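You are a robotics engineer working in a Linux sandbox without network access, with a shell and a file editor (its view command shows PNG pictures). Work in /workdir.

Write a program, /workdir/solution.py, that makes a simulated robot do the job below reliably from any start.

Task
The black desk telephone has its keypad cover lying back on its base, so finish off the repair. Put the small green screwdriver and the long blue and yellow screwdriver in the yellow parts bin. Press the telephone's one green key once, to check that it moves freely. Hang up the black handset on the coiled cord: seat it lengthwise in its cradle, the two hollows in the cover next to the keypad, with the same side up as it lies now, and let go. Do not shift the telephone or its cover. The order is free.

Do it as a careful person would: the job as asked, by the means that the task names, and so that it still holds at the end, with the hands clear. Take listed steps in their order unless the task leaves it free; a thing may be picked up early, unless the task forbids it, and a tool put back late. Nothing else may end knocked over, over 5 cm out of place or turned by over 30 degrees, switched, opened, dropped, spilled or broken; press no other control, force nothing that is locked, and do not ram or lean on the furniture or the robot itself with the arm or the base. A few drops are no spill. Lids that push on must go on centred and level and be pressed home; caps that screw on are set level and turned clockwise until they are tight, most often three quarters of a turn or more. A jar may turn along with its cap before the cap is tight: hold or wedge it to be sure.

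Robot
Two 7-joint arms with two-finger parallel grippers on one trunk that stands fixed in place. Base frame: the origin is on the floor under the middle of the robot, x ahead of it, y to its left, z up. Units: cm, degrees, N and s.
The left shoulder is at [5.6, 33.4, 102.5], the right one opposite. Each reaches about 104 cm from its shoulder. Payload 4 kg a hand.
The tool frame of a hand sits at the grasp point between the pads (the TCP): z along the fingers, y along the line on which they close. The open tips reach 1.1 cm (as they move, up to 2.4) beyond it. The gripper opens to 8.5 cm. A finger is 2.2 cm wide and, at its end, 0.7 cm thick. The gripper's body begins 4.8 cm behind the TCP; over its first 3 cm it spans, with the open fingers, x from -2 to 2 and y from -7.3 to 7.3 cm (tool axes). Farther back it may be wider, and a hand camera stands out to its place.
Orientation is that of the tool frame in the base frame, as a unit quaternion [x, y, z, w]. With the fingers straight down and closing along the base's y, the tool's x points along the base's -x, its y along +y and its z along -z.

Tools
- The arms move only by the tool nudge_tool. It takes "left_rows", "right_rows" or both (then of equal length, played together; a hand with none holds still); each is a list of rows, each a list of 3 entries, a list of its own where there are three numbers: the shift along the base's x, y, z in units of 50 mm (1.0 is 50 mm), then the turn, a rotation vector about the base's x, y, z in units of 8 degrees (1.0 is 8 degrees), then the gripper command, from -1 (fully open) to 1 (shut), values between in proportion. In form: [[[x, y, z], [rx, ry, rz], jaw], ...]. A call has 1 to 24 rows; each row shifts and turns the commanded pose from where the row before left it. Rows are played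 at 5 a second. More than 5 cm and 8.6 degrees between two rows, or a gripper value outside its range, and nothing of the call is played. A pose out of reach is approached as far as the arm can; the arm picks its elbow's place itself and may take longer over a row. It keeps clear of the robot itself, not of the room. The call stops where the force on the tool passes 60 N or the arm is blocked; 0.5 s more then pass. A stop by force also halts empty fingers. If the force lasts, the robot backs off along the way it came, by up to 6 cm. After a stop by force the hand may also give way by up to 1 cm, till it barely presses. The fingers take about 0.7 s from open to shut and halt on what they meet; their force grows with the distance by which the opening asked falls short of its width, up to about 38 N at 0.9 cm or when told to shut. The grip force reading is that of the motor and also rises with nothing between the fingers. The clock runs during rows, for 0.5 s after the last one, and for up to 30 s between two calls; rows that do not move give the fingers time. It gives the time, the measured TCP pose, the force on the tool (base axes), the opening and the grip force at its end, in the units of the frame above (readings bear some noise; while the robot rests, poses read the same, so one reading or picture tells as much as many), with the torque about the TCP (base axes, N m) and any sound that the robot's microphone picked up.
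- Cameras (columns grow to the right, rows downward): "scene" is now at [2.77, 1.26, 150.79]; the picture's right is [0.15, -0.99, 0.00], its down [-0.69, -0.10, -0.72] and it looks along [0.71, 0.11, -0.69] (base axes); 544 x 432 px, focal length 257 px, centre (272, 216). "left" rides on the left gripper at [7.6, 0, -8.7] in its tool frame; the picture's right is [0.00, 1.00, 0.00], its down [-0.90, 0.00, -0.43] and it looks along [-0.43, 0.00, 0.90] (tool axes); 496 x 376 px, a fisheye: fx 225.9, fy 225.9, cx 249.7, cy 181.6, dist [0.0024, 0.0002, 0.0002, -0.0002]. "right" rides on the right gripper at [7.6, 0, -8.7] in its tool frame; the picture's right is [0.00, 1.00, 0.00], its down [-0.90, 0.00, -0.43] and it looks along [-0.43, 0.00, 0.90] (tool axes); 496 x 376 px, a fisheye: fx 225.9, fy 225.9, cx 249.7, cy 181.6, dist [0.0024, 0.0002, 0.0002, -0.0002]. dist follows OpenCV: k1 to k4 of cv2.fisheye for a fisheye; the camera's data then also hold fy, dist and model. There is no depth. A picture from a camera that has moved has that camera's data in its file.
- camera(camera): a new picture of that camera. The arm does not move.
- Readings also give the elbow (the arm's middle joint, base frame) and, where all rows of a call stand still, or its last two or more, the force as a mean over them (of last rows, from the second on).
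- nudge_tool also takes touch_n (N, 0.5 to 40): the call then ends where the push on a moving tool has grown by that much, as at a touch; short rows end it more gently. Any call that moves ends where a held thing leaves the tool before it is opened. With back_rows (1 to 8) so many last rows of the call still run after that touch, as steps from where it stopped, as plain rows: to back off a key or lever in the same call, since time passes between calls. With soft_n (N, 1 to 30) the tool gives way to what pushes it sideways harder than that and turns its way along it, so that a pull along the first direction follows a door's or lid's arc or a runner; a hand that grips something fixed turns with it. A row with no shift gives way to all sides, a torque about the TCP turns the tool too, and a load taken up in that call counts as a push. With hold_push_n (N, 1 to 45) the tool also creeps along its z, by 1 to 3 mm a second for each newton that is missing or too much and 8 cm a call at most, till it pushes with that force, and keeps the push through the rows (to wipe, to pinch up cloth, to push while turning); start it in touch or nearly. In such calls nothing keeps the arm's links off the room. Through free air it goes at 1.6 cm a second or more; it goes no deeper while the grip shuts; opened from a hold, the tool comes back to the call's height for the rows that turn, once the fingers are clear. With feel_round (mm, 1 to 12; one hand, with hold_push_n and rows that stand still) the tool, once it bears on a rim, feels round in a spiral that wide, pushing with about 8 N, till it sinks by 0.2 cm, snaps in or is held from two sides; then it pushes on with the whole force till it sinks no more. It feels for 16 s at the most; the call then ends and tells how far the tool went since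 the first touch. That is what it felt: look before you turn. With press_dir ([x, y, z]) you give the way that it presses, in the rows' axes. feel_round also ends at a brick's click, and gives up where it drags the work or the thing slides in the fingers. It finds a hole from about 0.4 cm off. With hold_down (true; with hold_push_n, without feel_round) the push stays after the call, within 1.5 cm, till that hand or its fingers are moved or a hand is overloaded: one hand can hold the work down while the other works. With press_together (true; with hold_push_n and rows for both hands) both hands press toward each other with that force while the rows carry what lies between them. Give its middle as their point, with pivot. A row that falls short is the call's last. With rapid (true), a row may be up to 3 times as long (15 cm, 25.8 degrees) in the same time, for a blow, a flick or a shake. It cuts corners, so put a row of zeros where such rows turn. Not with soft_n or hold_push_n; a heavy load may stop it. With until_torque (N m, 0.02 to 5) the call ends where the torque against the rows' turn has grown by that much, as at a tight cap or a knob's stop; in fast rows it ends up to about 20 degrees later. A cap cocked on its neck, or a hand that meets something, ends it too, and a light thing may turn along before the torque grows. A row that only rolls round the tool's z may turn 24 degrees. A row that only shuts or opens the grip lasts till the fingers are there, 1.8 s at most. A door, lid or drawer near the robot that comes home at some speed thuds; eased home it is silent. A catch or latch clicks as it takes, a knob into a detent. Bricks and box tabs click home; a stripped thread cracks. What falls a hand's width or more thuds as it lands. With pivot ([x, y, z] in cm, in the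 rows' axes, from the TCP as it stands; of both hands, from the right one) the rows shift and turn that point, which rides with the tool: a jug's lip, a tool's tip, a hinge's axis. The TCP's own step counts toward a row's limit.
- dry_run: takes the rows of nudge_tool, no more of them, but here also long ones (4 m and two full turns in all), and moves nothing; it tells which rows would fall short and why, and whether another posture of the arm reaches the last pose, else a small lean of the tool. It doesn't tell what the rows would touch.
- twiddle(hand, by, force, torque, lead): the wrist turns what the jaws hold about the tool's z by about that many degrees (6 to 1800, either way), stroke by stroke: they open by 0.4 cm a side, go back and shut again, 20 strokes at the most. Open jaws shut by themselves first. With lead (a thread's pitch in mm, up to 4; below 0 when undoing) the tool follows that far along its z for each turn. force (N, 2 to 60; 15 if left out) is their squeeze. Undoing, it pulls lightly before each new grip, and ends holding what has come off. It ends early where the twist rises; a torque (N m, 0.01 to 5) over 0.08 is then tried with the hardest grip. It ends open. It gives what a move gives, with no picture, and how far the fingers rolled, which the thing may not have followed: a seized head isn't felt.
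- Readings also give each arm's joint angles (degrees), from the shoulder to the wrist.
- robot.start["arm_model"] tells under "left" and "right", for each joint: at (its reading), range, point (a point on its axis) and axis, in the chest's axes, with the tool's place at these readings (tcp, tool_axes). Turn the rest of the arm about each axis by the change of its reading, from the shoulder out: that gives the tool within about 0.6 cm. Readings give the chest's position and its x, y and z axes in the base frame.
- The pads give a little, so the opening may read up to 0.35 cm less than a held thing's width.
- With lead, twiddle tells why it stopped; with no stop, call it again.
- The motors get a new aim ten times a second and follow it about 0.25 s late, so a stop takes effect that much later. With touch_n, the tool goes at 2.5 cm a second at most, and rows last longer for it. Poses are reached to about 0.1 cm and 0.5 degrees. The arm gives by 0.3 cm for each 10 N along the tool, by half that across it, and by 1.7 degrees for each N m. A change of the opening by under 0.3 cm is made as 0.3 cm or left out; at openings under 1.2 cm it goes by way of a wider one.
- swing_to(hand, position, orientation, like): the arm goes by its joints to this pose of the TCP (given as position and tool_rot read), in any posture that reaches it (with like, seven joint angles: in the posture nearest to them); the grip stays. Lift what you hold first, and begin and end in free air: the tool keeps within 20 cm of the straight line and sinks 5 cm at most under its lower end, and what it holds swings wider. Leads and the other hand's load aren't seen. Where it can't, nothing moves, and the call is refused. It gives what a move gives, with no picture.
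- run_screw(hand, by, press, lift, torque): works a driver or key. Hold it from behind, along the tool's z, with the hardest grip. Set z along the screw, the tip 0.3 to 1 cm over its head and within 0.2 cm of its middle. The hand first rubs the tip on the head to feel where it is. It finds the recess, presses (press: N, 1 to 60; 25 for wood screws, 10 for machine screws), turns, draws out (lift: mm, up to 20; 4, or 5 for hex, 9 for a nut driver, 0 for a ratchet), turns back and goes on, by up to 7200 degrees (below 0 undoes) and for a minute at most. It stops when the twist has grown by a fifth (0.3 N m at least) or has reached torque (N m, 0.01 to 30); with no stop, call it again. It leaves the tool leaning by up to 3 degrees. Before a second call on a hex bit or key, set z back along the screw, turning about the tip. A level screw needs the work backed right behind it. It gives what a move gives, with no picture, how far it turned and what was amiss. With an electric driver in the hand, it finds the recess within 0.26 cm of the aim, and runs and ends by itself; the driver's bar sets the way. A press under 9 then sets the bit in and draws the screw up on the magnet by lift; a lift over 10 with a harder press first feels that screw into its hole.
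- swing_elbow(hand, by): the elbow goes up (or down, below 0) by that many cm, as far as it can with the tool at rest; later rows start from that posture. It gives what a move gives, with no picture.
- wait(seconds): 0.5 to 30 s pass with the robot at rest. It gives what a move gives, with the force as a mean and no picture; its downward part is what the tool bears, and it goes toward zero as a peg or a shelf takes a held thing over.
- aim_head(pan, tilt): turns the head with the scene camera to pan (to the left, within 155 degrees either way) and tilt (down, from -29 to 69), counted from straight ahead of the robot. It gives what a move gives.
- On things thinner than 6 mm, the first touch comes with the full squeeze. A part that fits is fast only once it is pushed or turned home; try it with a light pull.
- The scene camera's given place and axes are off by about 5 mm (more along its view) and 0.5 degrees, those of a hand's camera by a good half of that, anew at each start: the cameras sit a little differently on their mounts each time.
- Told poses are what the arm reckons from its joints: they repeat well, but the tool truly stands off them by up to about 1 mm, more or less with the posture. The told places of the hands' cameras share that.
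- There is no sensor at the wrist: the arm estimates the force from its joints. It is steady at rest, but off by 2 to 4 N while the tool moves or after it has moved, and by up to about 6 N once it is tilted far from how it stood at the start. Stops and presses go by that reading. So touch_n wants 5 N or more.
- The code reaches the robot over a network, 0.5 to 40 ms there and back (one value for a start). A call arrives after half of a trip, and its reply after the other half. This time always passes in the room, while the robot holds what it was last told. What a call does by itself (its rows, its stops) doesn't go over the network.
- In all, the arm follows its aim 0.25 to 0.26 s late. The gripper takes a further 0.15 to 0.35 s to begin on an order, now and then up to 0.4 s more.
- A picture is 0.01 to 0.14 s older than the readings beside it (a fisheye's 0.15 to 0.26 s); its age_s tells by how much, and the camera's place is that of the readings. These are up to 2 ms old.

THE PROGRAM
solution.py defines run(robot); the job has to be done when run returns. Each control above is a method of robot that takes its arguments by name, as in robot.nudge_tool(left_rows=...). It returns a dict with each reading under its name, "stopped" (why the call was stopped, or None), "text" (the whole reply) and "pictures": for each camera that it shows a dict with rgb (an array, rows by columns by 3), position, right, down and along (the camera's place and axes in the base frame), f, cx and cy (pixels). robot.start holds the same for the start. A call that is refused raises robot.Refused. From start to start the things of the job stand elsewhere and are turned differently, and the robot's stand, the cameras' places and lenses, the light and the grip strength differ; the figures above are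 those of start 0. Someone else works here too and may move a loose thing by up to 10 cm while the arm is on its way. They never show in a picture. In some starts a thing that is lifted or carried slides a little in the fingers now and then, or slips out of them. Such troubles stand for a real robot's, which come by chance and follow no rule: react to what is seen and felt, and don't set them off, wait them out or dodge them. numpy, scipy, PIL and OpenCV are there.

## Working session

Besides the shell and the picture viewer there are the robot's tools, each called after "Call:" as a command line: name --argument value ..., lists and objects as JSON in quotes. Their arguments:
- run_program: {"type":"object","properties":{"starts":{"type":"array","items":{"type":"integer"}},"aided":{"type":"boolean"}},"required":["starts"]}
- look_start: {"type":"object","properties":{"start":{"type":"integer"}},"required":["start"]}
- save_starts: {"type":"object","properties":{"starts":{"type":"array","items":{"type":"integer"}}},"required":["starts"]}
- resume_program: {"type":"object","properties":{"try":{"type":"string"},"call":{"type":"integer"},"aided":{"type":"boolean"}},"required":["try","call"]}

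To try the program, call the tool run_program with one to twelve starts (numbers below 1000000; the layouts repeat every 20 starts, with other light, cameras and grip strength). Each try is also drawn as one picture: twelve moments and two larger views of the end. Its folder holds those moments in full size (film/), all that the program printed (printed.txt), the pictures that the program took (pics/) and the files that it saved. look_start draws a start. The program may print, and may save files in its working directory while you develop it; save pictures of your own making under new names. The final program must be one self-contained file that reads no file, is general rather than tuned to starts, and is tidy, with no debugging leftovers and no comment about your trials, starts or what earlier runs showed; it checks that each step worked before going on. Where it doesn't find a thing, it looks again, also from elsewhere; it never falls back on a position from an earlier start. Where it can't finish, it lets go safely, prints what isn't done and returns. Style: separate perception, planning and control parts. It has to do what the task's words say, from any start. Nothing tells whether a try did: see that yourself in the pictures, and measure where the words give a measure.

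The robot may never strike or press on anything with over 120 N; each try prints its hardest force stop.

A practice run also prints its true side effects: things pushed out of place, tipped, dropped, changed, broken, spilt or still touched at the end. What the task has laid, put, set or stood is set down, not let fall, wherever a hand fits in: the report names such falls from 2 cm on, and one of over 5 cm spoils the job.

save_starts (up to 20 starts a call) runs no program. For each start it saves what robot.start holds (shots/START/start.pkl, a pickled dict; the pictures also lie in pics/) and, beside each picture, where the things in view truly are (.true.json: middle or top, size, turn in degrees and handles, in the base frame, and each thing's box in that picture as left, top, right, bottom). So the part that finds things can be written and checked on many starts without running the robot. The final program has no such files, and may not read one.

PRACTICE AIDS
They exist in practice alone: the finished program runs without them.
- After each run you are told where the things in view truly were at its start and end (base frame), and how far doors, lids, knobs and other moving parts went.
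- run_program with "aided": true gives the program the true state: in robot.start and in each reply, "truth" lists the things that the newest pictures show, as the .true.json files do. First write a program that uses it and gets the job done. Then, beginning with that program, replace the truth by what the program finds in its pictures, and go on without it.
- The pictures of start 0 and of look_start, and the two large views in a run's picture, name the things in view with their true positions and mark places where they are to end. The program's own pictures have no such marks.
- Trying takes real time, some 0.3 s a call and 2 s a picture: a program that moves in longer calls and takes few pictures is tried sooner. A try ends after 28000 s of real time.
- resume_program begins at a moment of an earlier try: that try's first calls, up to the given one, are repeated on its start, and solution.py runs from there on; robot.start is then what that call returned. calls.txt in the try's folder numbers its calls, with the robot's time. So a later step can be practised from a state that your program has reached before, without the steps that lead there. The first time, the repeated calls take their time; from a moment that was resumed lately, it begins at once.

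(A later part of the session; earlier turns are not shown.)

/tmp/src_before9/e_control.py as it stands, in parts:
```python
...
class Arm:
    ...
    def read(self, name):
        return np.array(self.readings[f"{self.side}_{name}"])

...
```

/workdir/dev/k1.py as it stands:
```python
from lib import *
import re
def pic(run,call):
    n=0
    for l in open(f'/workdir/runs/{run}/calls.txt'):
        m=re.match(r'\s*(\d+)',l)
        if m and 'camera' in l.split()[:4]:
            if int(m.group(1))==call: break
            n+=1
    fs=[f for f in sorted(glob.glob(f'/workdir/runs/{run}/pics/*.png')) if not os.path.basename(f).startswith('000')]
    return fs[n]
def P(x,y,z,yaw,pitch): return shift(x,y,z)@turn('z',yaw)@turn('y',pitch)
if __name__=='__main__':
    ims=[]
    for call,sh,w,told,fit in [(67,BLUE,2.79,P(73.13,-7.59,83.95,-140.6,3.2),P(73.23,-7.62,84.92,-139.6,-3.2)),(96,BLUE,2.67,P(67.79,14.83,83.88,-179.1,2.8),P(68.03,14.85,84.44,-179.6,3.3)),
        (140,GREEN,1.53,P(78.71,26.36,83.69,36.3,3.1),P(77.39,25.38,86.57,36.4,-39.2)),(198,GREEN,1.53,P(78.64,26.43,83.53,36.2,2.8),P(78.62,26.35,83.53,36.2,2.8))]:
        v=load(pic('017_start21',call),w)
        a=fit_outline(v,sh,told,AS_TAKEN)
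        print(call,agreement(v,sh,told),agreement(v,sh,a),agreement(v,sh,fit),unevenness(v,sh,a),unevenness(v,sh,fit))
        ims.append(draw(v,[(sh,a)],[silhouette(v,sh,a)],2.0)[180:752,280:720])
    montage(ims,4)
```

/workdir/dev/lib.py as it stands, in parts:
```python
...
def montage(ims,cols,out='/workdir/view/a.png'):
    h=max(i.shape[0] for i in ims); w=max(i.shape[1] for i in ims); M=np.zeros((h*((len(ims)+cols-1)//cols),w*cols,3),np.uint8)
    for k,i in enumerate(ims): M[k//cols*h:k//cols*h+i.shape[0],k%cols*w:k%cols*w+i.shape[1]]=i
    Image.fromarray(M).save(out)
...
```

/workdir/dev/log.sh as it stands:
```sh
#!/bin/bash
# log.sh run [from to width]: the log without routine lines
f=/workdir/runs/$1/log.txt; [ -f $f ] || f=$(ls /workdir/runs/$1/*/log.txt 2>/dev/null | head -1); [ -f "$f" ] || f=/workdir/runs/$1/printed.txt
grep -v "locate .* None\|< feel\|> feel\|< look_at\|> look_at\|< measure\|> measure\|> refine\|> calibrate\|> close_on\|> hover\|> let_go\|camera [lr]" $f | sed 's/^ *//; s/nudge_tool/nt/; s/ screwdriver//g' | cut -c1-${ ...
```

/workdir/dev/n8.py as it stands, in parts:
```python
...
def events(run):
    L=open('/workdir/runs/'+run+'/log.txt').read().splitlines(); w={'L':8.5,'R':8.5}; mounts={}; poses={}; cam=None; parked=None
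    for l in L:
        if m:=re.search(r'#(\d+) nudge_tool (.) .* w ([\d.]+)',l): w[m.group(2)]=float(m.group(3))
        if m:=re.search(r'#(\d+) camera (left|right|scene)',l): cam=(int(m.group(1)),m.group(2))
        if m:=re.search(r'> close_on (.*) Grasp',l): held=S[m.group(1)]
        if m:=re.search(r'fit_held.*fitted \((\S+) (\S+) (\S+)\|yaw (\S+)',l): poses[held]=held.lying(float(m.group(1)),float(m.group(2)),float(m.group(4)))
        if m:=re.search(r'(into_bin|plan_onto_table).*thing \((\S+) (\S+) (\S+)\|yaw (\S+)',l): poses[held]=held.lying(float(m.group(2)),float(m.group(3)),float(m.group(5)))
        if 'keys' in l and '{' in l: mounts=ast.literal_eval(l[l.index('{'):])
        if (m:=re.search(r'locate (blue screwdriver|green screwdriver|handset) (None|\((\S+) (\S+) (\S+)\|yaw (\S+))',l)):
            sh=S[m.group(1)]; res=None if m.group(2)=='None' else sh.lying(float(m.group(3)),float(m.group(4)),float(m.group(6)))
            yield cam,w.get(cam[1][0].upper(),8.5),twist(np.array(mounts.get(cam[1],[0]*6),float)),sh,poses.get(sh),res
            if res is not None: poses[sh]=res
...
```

```bash
cd /workdir && dev/log.sh 025_start60 159 186 200 | cut -c1-200; echo; dev/log.sh 025_start63 235 286 200 | grep -v "swing\|locate parts"| cut -c1-180
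```

```text
< hover_over Grasp('left', -5.7, 180, 18) open 4.1 cost 0.37 tool (79.66 8.95 77.73|yaw -1.6 pitch -18.0)
#118 nt L t=292 rows 21 at [79.59, 8.93, 77.65] F [1.0, -0.2, 0.7] w 4.16 j3 1 | blue  [-3.9, 0.0, -2.0] span 7.7
#121 nt L t=294 rows 1 at [79.6, 8.9, 77.7] F [1.0, -0.2, 0.6] w 4.16 j3 1 | blue  [-3.9, 0.0, -2.0] span 7.7
#122 nt L t=295 rows 3 at [79.63, 8.93, 77.74] F [1.4, 0.0, -0.2] w 2.48 j3 1 | blue  [-4.0, 0.1, -2.0] span 7.7
< close_on True
#123 nt L t=297 rows 7 at [79.64, 8.93, 85.75] F [2.0, -1.1, -2.5] w 2.48 j3 1 | blue  [-4.0, 0.1, -2.1] span 7.7
fit_held [0.2s] told (74.47 9.13 83.84|yaw 176.7 pitch 3.2) fitted (75.27 9.00 83.88|yaw 177.6 pitch 3.2) rel (-0.81 0.09 0.00|yaw 0.9 pitch 0.0) fit 0.85
> lower_into_bin 3.50
into_bin Placement(1.22 tool (74.68 34.79 78.24|yaw 16.2 pitch -17.9) thing (70.50 33.47 76.45|yaw -164.4 pitch 3.0))
> carry (74.40 34.50 92.04|yaw 16.2 pitch -17.9)
#126 nt L t=300 rows 4 at [79.61, 8.97, 91.11] F [2.2, -0.6, -1.6] w 2.48 j3 2 | blue  [-4.0, 0.1, -2.0] span 7.7
#127 nt L t=303 rows 14 at [74.37, 34.58, 92.05] F [1.2, -1.5, -0.8] w 2.41 j3 3 | blue  [-3.7, -0.0, -2.0] span 7.6
fit_held [0.2s] told (70.21 33.23 90.23|yaw -164.6 pitch 3.2) fitted (70.46 33.37 90.24|yaw -165.4 pitch 3.2) rel (-0.28 -0.07 0.00|yaw -0.8 pitch 0.0) fit 0.85
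locate parts bin (70.60 33.07 75.00|yaw -44.4 pitch -0.0)
into_bin Placement(1.38 tool (74.51 34.61 78.24|yaw 17.1 pitch -17.9) thing (70.60 33.37 76.47|yaw -164.4 pitch 3.0))
> carry (74.23 34.33 92.04|yaw 17.1 pitch -17.9)
#130 nt L t=306 rows 1 at [74.14, 34.35, 92.07] F [1.0, -0.7, -1.2] w 2.41 j3 3 | blue  [-3.7, 0.0, -2.1] span 7.7
#131 nt L t=309 rows 16 at [74.21, 34.33, 86.28] F [1.1, -0.3, -0.7] w 2.41 j3 3 | blue  [-3.7, 0.0, -2.0] span 7.7
#132 nt L t=310 rows 2 at [74.45, 34.59, 86.3] F [0.8, -1.0, -1.4] w 2.41 j3 3 | blue  [-3.7, -0.0, -2.1] span 7.7
#133 nt L t=315 rows 21 at [74.43, 34.61, 78.16] F [1.6, 0.5, -0.5] w 2.41 j3 2 | green [-6.3, 4.6, 0.7] span 2.1 | blue  [-3.7, -0.0, -2.0] span 7.7
#134 nt L t=316 rows 3 at [74.45, 34.6, 78.25] F [1.8, 0.6, -0.7] w 4.29 j3 2 | green [-6.3, 4.6, 0.8] span 2.1 | blue  [-5.6, -0.1, 0.2] span 4.0
#135 nt L t=320 rows 16 at [74.44, 34.65, 95.91] F [0.9, 0.3, -1.1] w 4.29 j3 3
#136 nt L t=322 rows 3 at [74.44, 34.65, 95.89] F [0.9, 0.2, -0.9] w 8.48 j3 3
< lower_into_bin True
> check_bin
#137 swing_to L t=324 at [67.65, 33.1, 99.88] F [2.7, -0.2, -0.6] w 8.48 j3 -0
locate parts bin (70.85 32.91 75.00|yaw -44.6 pitch -0.0)
locate blue (69.39 33.10 76.20|yaw -165.2 pitch 3.0)

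< hover_over Grasp('right', -3.6, 0, 6) open 3.6 cost 1.49 tool (81.83 -21.96 77.94|yaw -63.6 pitch -5.8)
#180 nt R t=428 rows 21 at [81.73, -21.94, 78.03] F [-1.0, -0.2, -0.3] w 3.60 j3 1 | blue  [4.0, -0.3, 1.0] span 6.2
#183 nt R t=430 rows 1 at [81.74, -21.95, 78.01] F [-0.7, -0.3, -0.5] w 3.60 j3 1 | blue  [3.9, -0.3, 1.0] span 6.2
#184 nt R t=432 rows 3 at [81.82, -21.97, 77.97] F [-0.1, -0.9, 0.2] w 2.13 j3 1 | blue  [3.9, -0.0, 0.9] span 6.3
< close_on True
#185 nt R t=434 rows 3 at [82.3, -21.42, 78.24] F [-2.0, -0.5, -1.7] w 2.13 j3 6 | blue  [3.8, -0.0, 0.9] span 6.4
#186 nt R t=436 rows 3 at [82.31, -21.42, 78.27] F [-1.3, -0.5, -1.0] w 3.81 j3 6 | blue  [3.8, -0.1, 1.2] span 5.8
#187 nt R t=440 rows 15 at [82.28, -21.51, 94.43] F [-1.0, -0.6, -1.6] w 3.81 j3 7
#188 nt R t=440 rows 1 at [82.28, -21.44, 96.81] F [-1.5, 0.1, 0.0] w 3.81 j3 6
#189 nt R t=443 rows 3 at [82.27, -21.47, 96.72] F [-1.0, -1.1, -1.0] w 8.49 j3 6
> find blue
locate blue (83.75 -25.24 75.90|yaw -75.6 pitch 3.0)
locate blue (83.90 -25.10 75.90|yaw -74.5 pitch 3.0)
< refine Grasp('right', -3.6, 0, 6) open 3.0 cost 1.91 tool (82.45 -21.56 77.94|yaw -76.0 pitch -5.8)
#196 nt R t=464 rows 3 at [82.31, -21.62, 96.71] F [-1.7, 0.8, -2.0] w 3.03 j3 2
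#197 nt R t=465 rows 6 at [82.47, -21.62, 85.94] F [-0.9, -0.6, -1.8] w 3.03 j3 3 | blue  [2.8, 1.7, 8.6] span 5.8
locate blue (83.84 -24.91 75.90|yaw -74.9 pitch 3.0)
< refine Grasp('right', -3.6, 0, 6) open 3.0 cost 2.05 tool (82.40 -21.36 77.94|yaw -76.3 pitch -5.8)
#200 nt R t=471 rows 1 at [82.43, -21.42, 85.98] F [-1.9, -0.3, -1.8] w 3.03 j3 3 | blue  [3.0, 1.8, 8.7] span 5.8
< hover_over Grasp('right', -3.6, 0, 6) open 3.0 cost 2.05 tool (82.40 -21.36 77.94|yaw -76.3 pitch -5.8)
#201 nt R t=475 rows 21 at [82.44, -21.45, 77.95] F [-0.5, -0.2, -1.8] w 3.03 j3 3 | blue  [3.8, -0.1, 0.9] span 5.8
#204 nt R t=478 rows 3 at [82.44, -21.46, 78.0] F [-1.6, 0.1, -0.6] w 2.19 j3 3 | blue  [3.8, -0.1, 0.9] span 5.8
< close_on True
#205 nt R t=480 rows 7 at [82.45, -21.44, 85.95] F [-0.6, -0.4, -2.1] w 2.19 j3 3 | blue  [3.8, -0.2, 1.2] span 4.7
fit_held [0.3s] told (83.88 -24.98 83.91|yaw -74.9 pitch 3.3) fitted (83.76 -24.69 83.93|yaw -78.0 pitch 3.3) rel (-0.31 -0.04 0.00|yaw -3.1 pitch 0.0) fit 0.88
> lower_into_bin 3.50
into_bin Placement(2.13 tool (65.70 12.19 78.41|yaw 80.6 pitch -4.4) thing (66.77 15.49 76.30|yaw 75.5 pitch 3.0))
> carry (65.70 12.19 92.21|yaw 80.6 pitch -4.4)
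#208 nt R t=483 rows 5 at [82.45, -21.45, 92.33] F [-0.8, -0.4, -1.9] w 2.19 j3 3 | blue  [3.7, -0.2, 1.2] span 4.8
#209 nt R t=487 rows 18 at [72.43, -1.23, 93.38] F [-0.3, -1.6, -2.7] w 2.19 j3 -12 | blue  [3.8, -0.1, 1.2] span 7.7
#210 nt R t=490 rows 13 at [65.79, 12.07, 92.76] F [-0.9, -0.5, -1.0] w 2.16 j3 -20 | blue  [3.8, 0.0, 1.2] span 4.5
#212 nt R t=492 rows 1 at [65.76, 12.14, 92.27] F [-1.8, -0.3, -1.9] w 2.16 j3 -8 | blue  [3.9, -0.0, 1.2] span 4.1
fit_held [0.3s] told (66.85 15.40 90.13|yaw 75.4 pitch 3.0) fitted (66.88 15.35 90.15|yaw 75.5 pitch 3.0) rel (-0.04 -0.04 -0.00|yaw 0.1 pitch 0.0) fit 0.90
into_bin Placement(2.08 tool (65.74 12.28 78.39|yaw 80.2 pitch -4.4) thing (66.85 15.52 76.30|yaw 75.2 pitch 3.0))
> carry (65.74 12.28 92.19|yaw 80.2 pitch -4.4)
#215 nt R t=495 rows 1 at [65.78, 12.09, 92.86] F [-1.7, -1.7, -1.2] w 2.16 j3 -8 | blue  [3.9, -0.1, 1.2] span 4.6
#216 nt R t=496 rows 1 at [65.8, 12.25, 92.76] F [0.3, 0.0, -2.1] w 2.16 j3 -8 | blue  [3.9, -0.0, 1.2] span 4.6
#217 nt R t=496 rows 1 at [65.82, 12.24, 92.27] F [-1.3, -0.2, -1.2] w 2.16 j3 -8 | blue  [3.9, -0.0, 1.2] span 4.2
#218 nt R t=500 rows 16 at [65.84, 12.19, 86.48] F [-1.2, -0.2, -1.8] w 2.16 j3 -8 | green [-3.2, -2.4, 10.0] span 2.1 | blue  [3.9, 0.1, 0.7] span 6.7
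#219 nt R t=505 rows 21 at [65.84, 12.3, 79.51] F [-1.0, -1.7, -0.6] w 2.16 j3 -8 STOPPED row 21 (right hand): the force on the tool changed by as much as | green [-2.6, -1.2, 3.1]
#220 nt R t=507 rows 3 at [65.76, 12.17, 79.47] F [0.4, -2.0, -1.0] w 3.81 j3 -7 | green [-2.4, -1.6, 3.1] span 2.1 | blue  [4.3, 0.9, 3.7] span 4.0
#221 nt R t=510 rows 13 at [65.8, 12.25, 93.95] F [-0.8, 0.0, -0.4] w 3.81 j3 -7
#222 nt R t=511 rows 1 at [65.76, 12.17, 96.13] F [-0.7, -0.8, -1.7] w 3.81 j3 -8
#223 nt R t=512 rows 3 at [65.81, 12.22, 96.32] F [-1.0, 0.6, -1.8] w 8.52 j3 -8
< lower_into_bin True
> check_bin
```

```bash
cd /workdir && cat > dev/after.py <<'E'
# after.py run:name[:n] ... the n-th picture(s) after a forced drop
from k1 import *
ims=[]
for a in sys.argv[2:]:
    run,name,ns=a.split(':'); run='025_start'+run if run.isdigit() else run
    L=open(f'/workdir/runs/{run}/log.txt').read().split('! DROP '+name)[1]
    calls=[int(c) for c in re.findall(r'#(\d+) camera',L)]
    for n in ns.split(','):
        im=np.array(Image.open(pic(run,calls[int(n)])).convert('RGB')); im=(255*(im/255.)**0.7).astype(np.uint8)
        cv2.putText(im,f'{run[9:]} #{calls[int(n)]}',(2,14),0,0.5,(255,255,0)); ims.append(im)
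montage(ims,int(sys.argv[1]))
E
cd dev && python after.py 3 61:green:0,1 62:green:1 65:green:0 66:green:0,1; cd ..; for s in 65 66; do sed -n '/DROP green/,/stow blue/p' runs/025_start$s/log.txt | grep -v "swing\|camera\|locate parts\|None\|refine" | sed 's/^ *//' | cut -c1-170 | head -42; echo; done
```

```text
! DROP green screwdriver (65.84 23.43 89.86|yaw 56.8 pitch 6.7)
#65 nudge_tool L t=163 rows 5 at [65.2, 22.35, 91.76] F [1.1, 0.0, -2.4] w 2.07 j3 13 heard: thud
#66 nudge_tool L t=165 rows 3 at [65.2, 22.34, 91.76] F [1.2, 0.2, -2.4] w 0.00 j3 13
! carry: it slipped out of the fingers
! lower_into_bin: it slipped out of the fingers
! stow: it slipped out of the fingers
> recover
> let_go
#68 nudge_tool L t=168 rows 3 at [65.2, 22.35, 91.76] F [1.1, 0.0, -2.4] w 3.20 j3 13
#69 nudge_tool L t=169 rows 4 at [65.23, 22.38, 95.71] F [0.0, -0.5, -2.0] w 3.20 j3 13
#70 nudge_tool L t=171 rows 3 at [65.24, 22.36, 95.6] F [0.3, -0.4, -2.1] w 8.49 j3 13
> stow green screwdriver
> check_bin
locate green screwdriver (65.81 24.57 75.93|yaw 55.6 pitch 3.0)
in bin ['green screwdriver']
> lay_anew green screwdriver
> pick_up green screwdriver function
> hover_over green screwdriver function
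> find green screwdriver
locate green screwdriver (65.80 24.65 75.93|yaw 55.5 pitch 3.0)
> calibrate left
locate green screwdriver (65.78 24.53 75.93|yaw 55.4 pitch 3.0)
#80 nudge_tool L t=203 rows 3 at [63.6, 22.52, 96.59] F [-0.1, -0.1, -0.6] w 2.32 j3 1
#81 nudge_tool L t=204 rows 3 at [63.56, 22.42, 91.97] F [0.2, -0.4, -0.8] w 2.32 j3 0
locate green screwdriver (65.79 24.53 75.93|yaw 54.7 pitch 3.0)
#84 nudge_tool L t=215 rows 1 at [63.62, 22.56, 92.05] F [0.7, 0.0, -1.4] w 2.32 j3 0
< hover_over Grasp('left', -3.2, 0, -6) open 2.4 cost 4.18 tool (63.58 22.47 78.23|yaw 53.1 pitch 5.8)
> close_on green screwdriver Grasp('left', -3.2, 0, -6) open 2.4 cost 4.18 tool (63.58 22.47 78.23|yaw 53.1 pitch 5.8)
> feel_toward (63.58 22.47 78.25|yaw 53.1 pitch 5.8)
#85 nudge_tool L t=220 rows 24 at [63.54, 22.48, 82.24] F [0.9, 1.0, -1.3] w 2.32 j3 -3 | green [3.9, -1.2, 5.8] span 2.7
#86 nudge_tool L t=223 rows 12 at [63.61, 22.5, 78.24] F [0.0, 0.0, 0.0] w 2.32 j3 -4 | green [3.4, -0.1, 2.0] span 2.7
< feel_toward 0.04
#89 nudge_tool L t=226 rows 3 at [63.6, 22.49, 78.25] F [-0.2, -0.2, -0.4] w 1.61 j3 -4 | green [3.4, 0.0, 1.9] span 2.7
< close_on True
#90 nudge_tool L t=227 rows 3 at [63.57, 22.53, 81.23] F [0.4, -0.8, -1.4] w 1.61 j3 -3 | green [3.4, 0.1, 2.0] span 2.7
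> look_at_load
fit_held [0.2s] told (65.79 24.59 78.91|yaw 54.5 pitch 2.7) fitted (65.98 24.68 78.90|yaw 52.6 pitch 2.7) rel (0.19 -0.10 0.00|yaw -1.9 pitch 0.0) fit 0.97
< look_at_load View
> feel_toward (63.58 22.47 78.23|yaw 53.1 pitch 5.8)
#93 nudge_tool L t=230 rows 8 at [63.62, 22.49, 78.24] F [-0.9, 0.0, -0.8] w 1.61 j3 -4 | green [3.4, 0.1, 1.9] span 2.7
< feel_toward 0.04
> let_go

! DROP green screwdriver (61.87 16.63 89.64|yaw 29.0 pitch 8.0)
#64 nudge_tool L t=165 rows 5 at [60.04, 15.52, 91.61] F [1.5, -1.1, 0.7] w 2.07 j3 19 heard: thud
#65 nudge_tool L t=167 rows 3 at [60.04, 15.52, 91.61] F [1.4, -1.1, 0.7] w 0.00 j3 19
! carry: it slipped out of the fingers
! lower_into_bin: it slipped out of the fingers
! stow: it slipped out of the fingers
> recover
> let_go
#67 nudge_tool L t=170 rows 3 at [60.04, 15.52, 91.61] F [1.5, -1.1, 0.7] w 3.18 j3 19
#68 nudge_tool L t=171 rows 4 at [60.09, 15.51, 95.63] F [-0.3, -0.1, -1.1] w 3.18 j3 19
#69 nudge_tool L t=173 rows 3 at [60.07, 15.49, 95.59] F [-0.5, 0.0, -1.0] w 8.47 j3 19
> stow green screwdriver
> check_bin
locate green screwdriver (53.35 17.88 75.93|yaw -142.9 pitch 3.0)
in bin ['green screwdriver']
> lay_anew green screwdriver
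> pick_up green screwdriver function
> hover_over green screwdriver function
> find green screwdriver
locate green screwdriver (53.41 18.21 75.93|yaw -145.4 pitch 3.0)
> calibrate left
locate green screwdriver (52.29 17.32 75.93|yaw -144.0 pitch 3.0)
#79 nudge_tool L t=206 rows 3 at [57.02, 20.4, 95.83] F [-0.8, -1.6, -0.6] w 2.37 j3 2
#80 nudge_tool L t=207 rows 3 at [55.8, 19.51, 91.83] F [-0.2, -0.2, 2.6] w 2.37 j3 2
locate green screwdriver (53.15 17.98 75.93|yaw -144.3 pitch 3.0)
#83 nudge_tool L t=219 rows 1 at [56.73, 20.15, 91.75] F [-0.7, -1.3, 1.3] w 2.37 j3 2
< hover_over Grasp('left', -4.2, 180, 0) open 2.4 cost 3.43 tool (56.75 20.16 78.01|yaw 35.7 pitch 0.0)
> close_on green screwdriver Grasp('left', -4.2, 180, 0) open 2.4 cost 3.43 tool (56.75 20.16 78.01|yaw 35.7 pitch 0.0)
> feel_toward (56.75 20.16 78.02|yaw 35.7 pitch 0.0)
#84 nudge_tool L t=224 rows 24 at [56.68, 20.13, 82.03] F [-0.2, 0.4, 1.5] w 2.37 j3 1 | green [-3.4, 0.4, 2.6] span 8.0
#85 nudge_tool L t=227 rows 12 at [56.74, 20.14, 78.03] F [0.2, -0.2, 1.8] w 2.37 j3 2 | green [-3.4, -0.3, -1.3] span 8.0
< feel_toward 0.03
#88 nudge_tool L t=230 rows 3 at [56.75, 20.14, 78.09] F [0.2, -0.2, 2.0] w 1.55 j3 2 | green [-3.5, 0.1, -1.3] span 8.1
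< close_on True
#89 nudge_tool L t=231 rows 3 at [56.75, 20.17, 81.1] F [-1.2, 0.3, -1.3] w 1.55 j3 2 | green [-3.5, 0.1, -1.4] span 8.1
> look_at_load
fit_held [3.3s] told (53.11 17.99 78.94|yaw -144.4 pitch 2.8) fitted (53.45 17.75 81.23|yaw -141.8 pitch -27.2) rel (-0.25 0.40 2.28|yaw 2.8 pitch -30.0) fit 0.83
< look_at_load View
> feel_toward (56.75 20.16 78.01|yaw 35.7 pitch 0.0)
#92 nudge_tool L t=237 rows 8 at [56.73, 20.13, 78.07] F [0.1, 0.0, 2.0] w 1.55 j3 2 | green [-3.4, 0.1, -1.3] span 8.1
< feel_toward 0.07
> let_go
```

View /workdir/view/a.png

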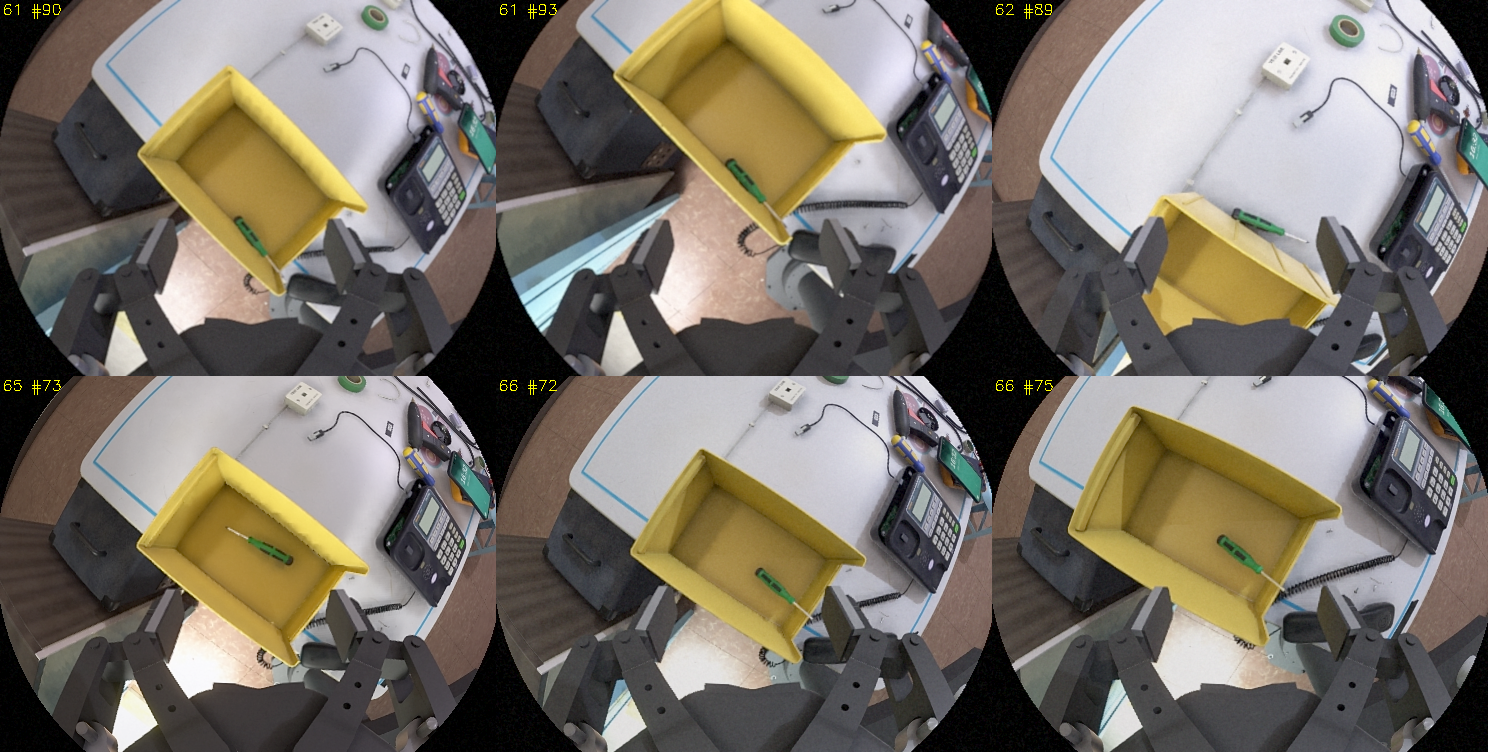

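```bash
cd /workdir/dev && python after.py 3 62:handset:0 64:handset:0 65:handset:0 66:handset:0 67:handset:0,2; cd ..; for s in 64 67; do sed -n '/DROP handset/,$p' runs/025_start$s/log.txt | grep -v "swing\|camera\|locate parts\|None\|refine\|> \|locate [bg]\|< feel\|< look" | sed 's/^ *//; s/nudge_tool//' | cut -c1-150 | head -34; echo; done; grep -n "STOPPED" runs/025_start67/log.txt | cut -c1-170
```

```text
! DROP handset (56.29 7.88 88.66|yaw 44.6 pitch -5.2)
#256  L t=773 rows 5 at [56.31, 7.99, 89.43] F [0.2, -2.0, 0.5] w 4.97 j3 17
#257  L t=775 rows 3 at [56.31, 7.99, 89.43] F [0.3, -2.2, 0.7] w 0.00 j3 17
! carry: it slipped out of the fingers
! hang_up: it slipped out of the fingers
#259  L t=778 rows 3 at [56.31, 7.99, 89.43] F [0.2, -2.0, 0.5] w 6.03 j3 17
#260  L t=779 rows 5 at [56.34, 7.93, 95.15] F [-0.1, -2.0, 0.9] w 6.01 j3 18
#261  L t=781 rows 3 at [56.33, 7.93, 95.15] F [0.1, -1.6, 0.5] w 8.53 j3 18
locate handset (54.57 10.89 78.00|yaw 54.0 pitch -0.0)
locate handset (54.56 10.89 78.00|yaw 53.9 pitch -0.0)
#268  L t=800 rows 3 at [54.64, 10.94, 95.21] F [0.1, -2.6, 1.0] w 6.99 j3 1
#269  L t=802 rows 5 at [54.58, 10.89, 86.7] F [0.8, -1.6, 1.2] w 6.99 j3 1
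locate handset (54.60 10.87 78.00|yaw 54.0 pitch -0.0)
#272  L t=807 rows 1 at [54.58, 10.9, 86.72] F [1.1, -1.6, 1.2] w 6.99 j3 1
< hover_over Grasp('left', 0.0, 0, -6) open 7.0 cost 0.03 tool (54.64 10.94 78.71|yaw 54.0 pitch 6.0)
#273  L t=812 rows 23 at [54.65, 10.89, 78.14] F [-0.3, -0.9, 1.0] w 6.99 j3 1
#276  L t=814 rows 1 at [54.64, 10.9, 78.71] F [0.0, -1.4, 0.0] w 6.99 j3 1
#277  L t=816 rows 3 at [54.65, 10.9, 78.72] F [0.4, -1.2, 0.4] w 4.45 j3 1 | telep [0.1, -0.0, 1.7] span 4.0
< close_on True
#278  L t=818 rows 7 at [54.7, 10.96, 86.71] F [-0.1, -1.2, -1.7] w 4.45 j3 2 | telep [0.2, -0.0, 1.7] span 4.0
fit_held [0.6s] told (54.64 10.90 85.96|yaw 54.0 pitch -0.2) fitted (54.80 10.82 85.96|yaw 54.2 pitch -0.2) rel (0.04 -0.18 0.00|yaw 0.3 pitch -0.0) f
#281  L t=821 rows 3 at [52.37, 11.93, 89.51] F [0.4, -1.5, -1.4] w 4.45 j3 2 | telep [0.2, 0.0, 1.7] span 5.6
fit_held [0.4s] told (52.52 11.82 88.75|yaw 45.0 pitch -5.0) fitted (52.44 11.91 88.75|yaw 44.3 pitch -5.0) rel (0.01 0.12 0.00|yaw -0.7 pitch 0.0) fi
phone (64.98 1.28 75.00|yaw -44.8 pitch -0.0) keys 8 {'left': [-0.03, -0.07, -0.13, -0.33, 0.0, -0.33], 'right': [-0.18, -0.05, -0.02, -0.33, 0.06, 0.
< measure_keypad True
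#284  L t=824 rows 6 at [60.15, 4.06, 89.42] F [0.1, -1.4, -1.7] w 4.45 j3 3 | telep [0.2, -0.1, 1.7] span 5.6
#285  L t=828 rows 16 at [60.18, 4.03, 83.4] F [1.2, -1.6, -0.2] w 4.45 j3 1 | telep [0.2, 0.0, 1.7] span 5.6
#286  L t=829 rows 3 at [60.16, 4.02, 83.08] F [0.5, -1.2, 0.3] w 4.45 j3 1 | telep [0.2, 0.0, 1.7] span 5.7
#287  L t=830 rows 3 at [60.18, 4.02, 82.83] F [0.4, 0.0, 0.3] w 4.45 j3 1 | telep [0.2, 0.0, 1.7] span 5.6
#288  L t=831 rows 3 at [60.17, 4.03, 82.7] F [0.6, -0.1, 0.5] w 4.45 j3 1 | telep [0.2, 0.0, 1.7] span 5.6
#289  L t=832 rows 3 at [60.19, 4.01, 82.46] F [0.4, -0.9, 0.4] w 4.45 j3 1 | telep [0.2, 0.0, 1.8] span 5.6
#290  L t=833 rows 3 at [60.19, 4.02, 82.28] F [0.8, -0.5, 0.1] w 4.45 j3 1 | telep [0.2, 0.0, 1.7] span 5.6
#291  L t=834 rows 3 at [60.17, 4.03, 82.04] F [1.0, -0.9, 0.0] w 4.45 j3 1 | telep [0.2, -0.0, 1.7] span 5.6
#292  L t=835 rows 3 at [60.17, 4.05, 81.87] F [1.1, -0.5, -0.2] w 4.45 j3 1 | telep [0.2, -0.0, 1.8] span 5.6

! DROP handset (49.21 17.92 86.94|yaw -55.5 pitch -3.3)
#211  L t=502 rows 5 at [49.23, 17.91, 87.65] F [1.0, 0.0, -0.2] w 4.93 j3 10
#212  L t=503 rows 3 at [49.23, 17.91, 87.65] F [0.9, 0.0, -0.3] w 0.00 j3 10
! carry: it slipped out of the fingers
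! hang_up: it slipped out of the fingers
#214  L t=507 rows 3 at [49.23, 17.91, 87.65] F [1.0, 0.0, -0.2] w 6.05 j3 10
#215  L t=509 rows 7 at [49.22, 18.0, 95.42] F [0.3, -1.3, -0.7] w 6.05 j3 10
#216  L t=510 rows 3 at [49.22, 18.0, 95.41] F [0.4, -1.2, -0.6] w 8.53 j3 10
locate handset (41.76 13.05 78.00|yaw -83.9 pitch -0.0)
locate handset (41.51 13.02 78.00|yaw -87.5 pitch -0.0)
locate handset (41.60 13.21 78.00|yaw -87.4 pitch -0.0)
#226  L t=537 rows 3 at [41.55, 12.97, 95.21] F [0.1, -1.2, 0.6] w 7.06 j3 -1
#227  L t=539 rows 5 at [41.56, 13.11, 86.69] F [0.8, -1.0, 1.2] w 7.06 j3 -1
locate handset (41.61 13.08 78.00|yaw -88.0 pitch -0.0)
#230  L t=544 rows 1 at [41.61, 12.96, 86.73] F [1.4, -0.8, 0.6] w 7.06 j3 -1
< hover_over Grasp('left', 0.0, 0, -6) open 7.0 cost 0.02 tool (41.62 13.00 78.71|yaw -88.0 pitch 6.0)
#231  L t=549 rows 23 at [41.63, 12.98, 78.15] F [0.6, -0.7, 1.5] w 7.06 j3 1
#234  L t=551 rows 1 at [41.62, 12.9, 78.77] F [0.4, -0.1, -0.7] w 7.06 j3 0
#235  L t=553 rows 3 at [41.67, 12.8, 79.38] F [1.1, -0.6, 2.9] w 0.00 j3 0 STOPPED row 3 (left hand): the force on the tool passed its limit at 60  |
#236  L t=555 rows 3 at [41.67, 12.83, 79.2] F [0.8, 0.2, 0.8] w 7.09 j3 0
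< close_on False
#237  L t=558 rows 15 at [41.62, 12.86, 95.77] F [0.8, -1.2, -0.1] w 7.09 j3 -2
#239  L t=562 rows 3 at [41.63, 12.86, 95.73] F [0.8, -1.3, -0.2] w 8.53 j3 -2
locate handset (45.60 13.58 78.00|yaw -72.4 pitch -0.0)
locate handset (45.60 13.67 78.00|yaw -72.5 pitch -0.0)
#246  L t=581 rows 3 at [45.62, 13.53, 95.2] F [-0.1, -1.4, 0.8] w 7.06 j3 -1
#247  L t=583 rows 5 at [45.63, 13.58, 86.77] F [0.9, -0.2, 1.6] w 7.06 j3 -1
locate handset (45.68 13.61 78.00|yaw -72.8 pitch -0.0)
#250  L t=588 rows 1 at [45.74, 13.5, 86.77] F [0.4, 0.6, 0.3] w 7.06 j3 -1
< hover_over Grasp('left', 0.0, 0, -6) open 7.0 cost 0.02 tool (45.70 13.54 78.71|yaw -72.8 pitch 6.0)
#251  L t=593 rows 23 at [45.69, 13.53, 78.12] F [0.9, -0.5, 0.9] w 7.06 j3 -1
#254  L t=595 rows 1 at [45.66, 13.43, 78.78] F [1.7, -0.3, -0.4] w 7.06 j3 -1
#255  L t=597 rows 3 at [45.67, 13.29, 79.47] F [-3.4, -1.2, 13.5] w 1.30 j3 -1 | telep [0.1, -1.5, 2.5] span 5.1
#256  L t=600 rows 3 at [45.66, 13.27, 79.49] F [0.4, -0.4, 0.2] w 6.98 j3 -1

465:      #235 nudge_tool L t=553 rows 3 at [41.67, 12.8, 79.38] F [1.1, -0.6, 2.9] w 0.00 j3 0 STOPPED row 3 (left hand): the force on the tool passed its limit at 60  |
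535:      #274 nudge_tool L t=640 rows 3 at [48.49, 14.4, 79.55] F [-4.3, 0.7, 11.1] w 1.22 j3 -0 STOPPED row 1 (left hand): the held thing left the tool; the commanded p
570:      #293 nudge_tool L t=683 rows 3 at [49.99, 15.35, 79.33] F [-0.3, 0.1, 3.0] w 0.00 j3 -1 STOPPED row 3 (left hand): the held thing left the tool; the commanded p
1374:      #687 nudge_tool L t=1397 rows 3 at [53.31, 16.94, 79.3] F [0.5, -0.9, 1.5] w 0.00 j3 -2 STOPPED row 3 (left hand): the held thing left the tool; the commanded 
1658:      #819 nudge_tool L t=1655 rows 21 at [55.83, 17.61, 79.16] F [0.9, -0.5, 0.2] w 4.39 j3 -15 STOPPED row 21 (left hand): the force on the tool changed by as much
```

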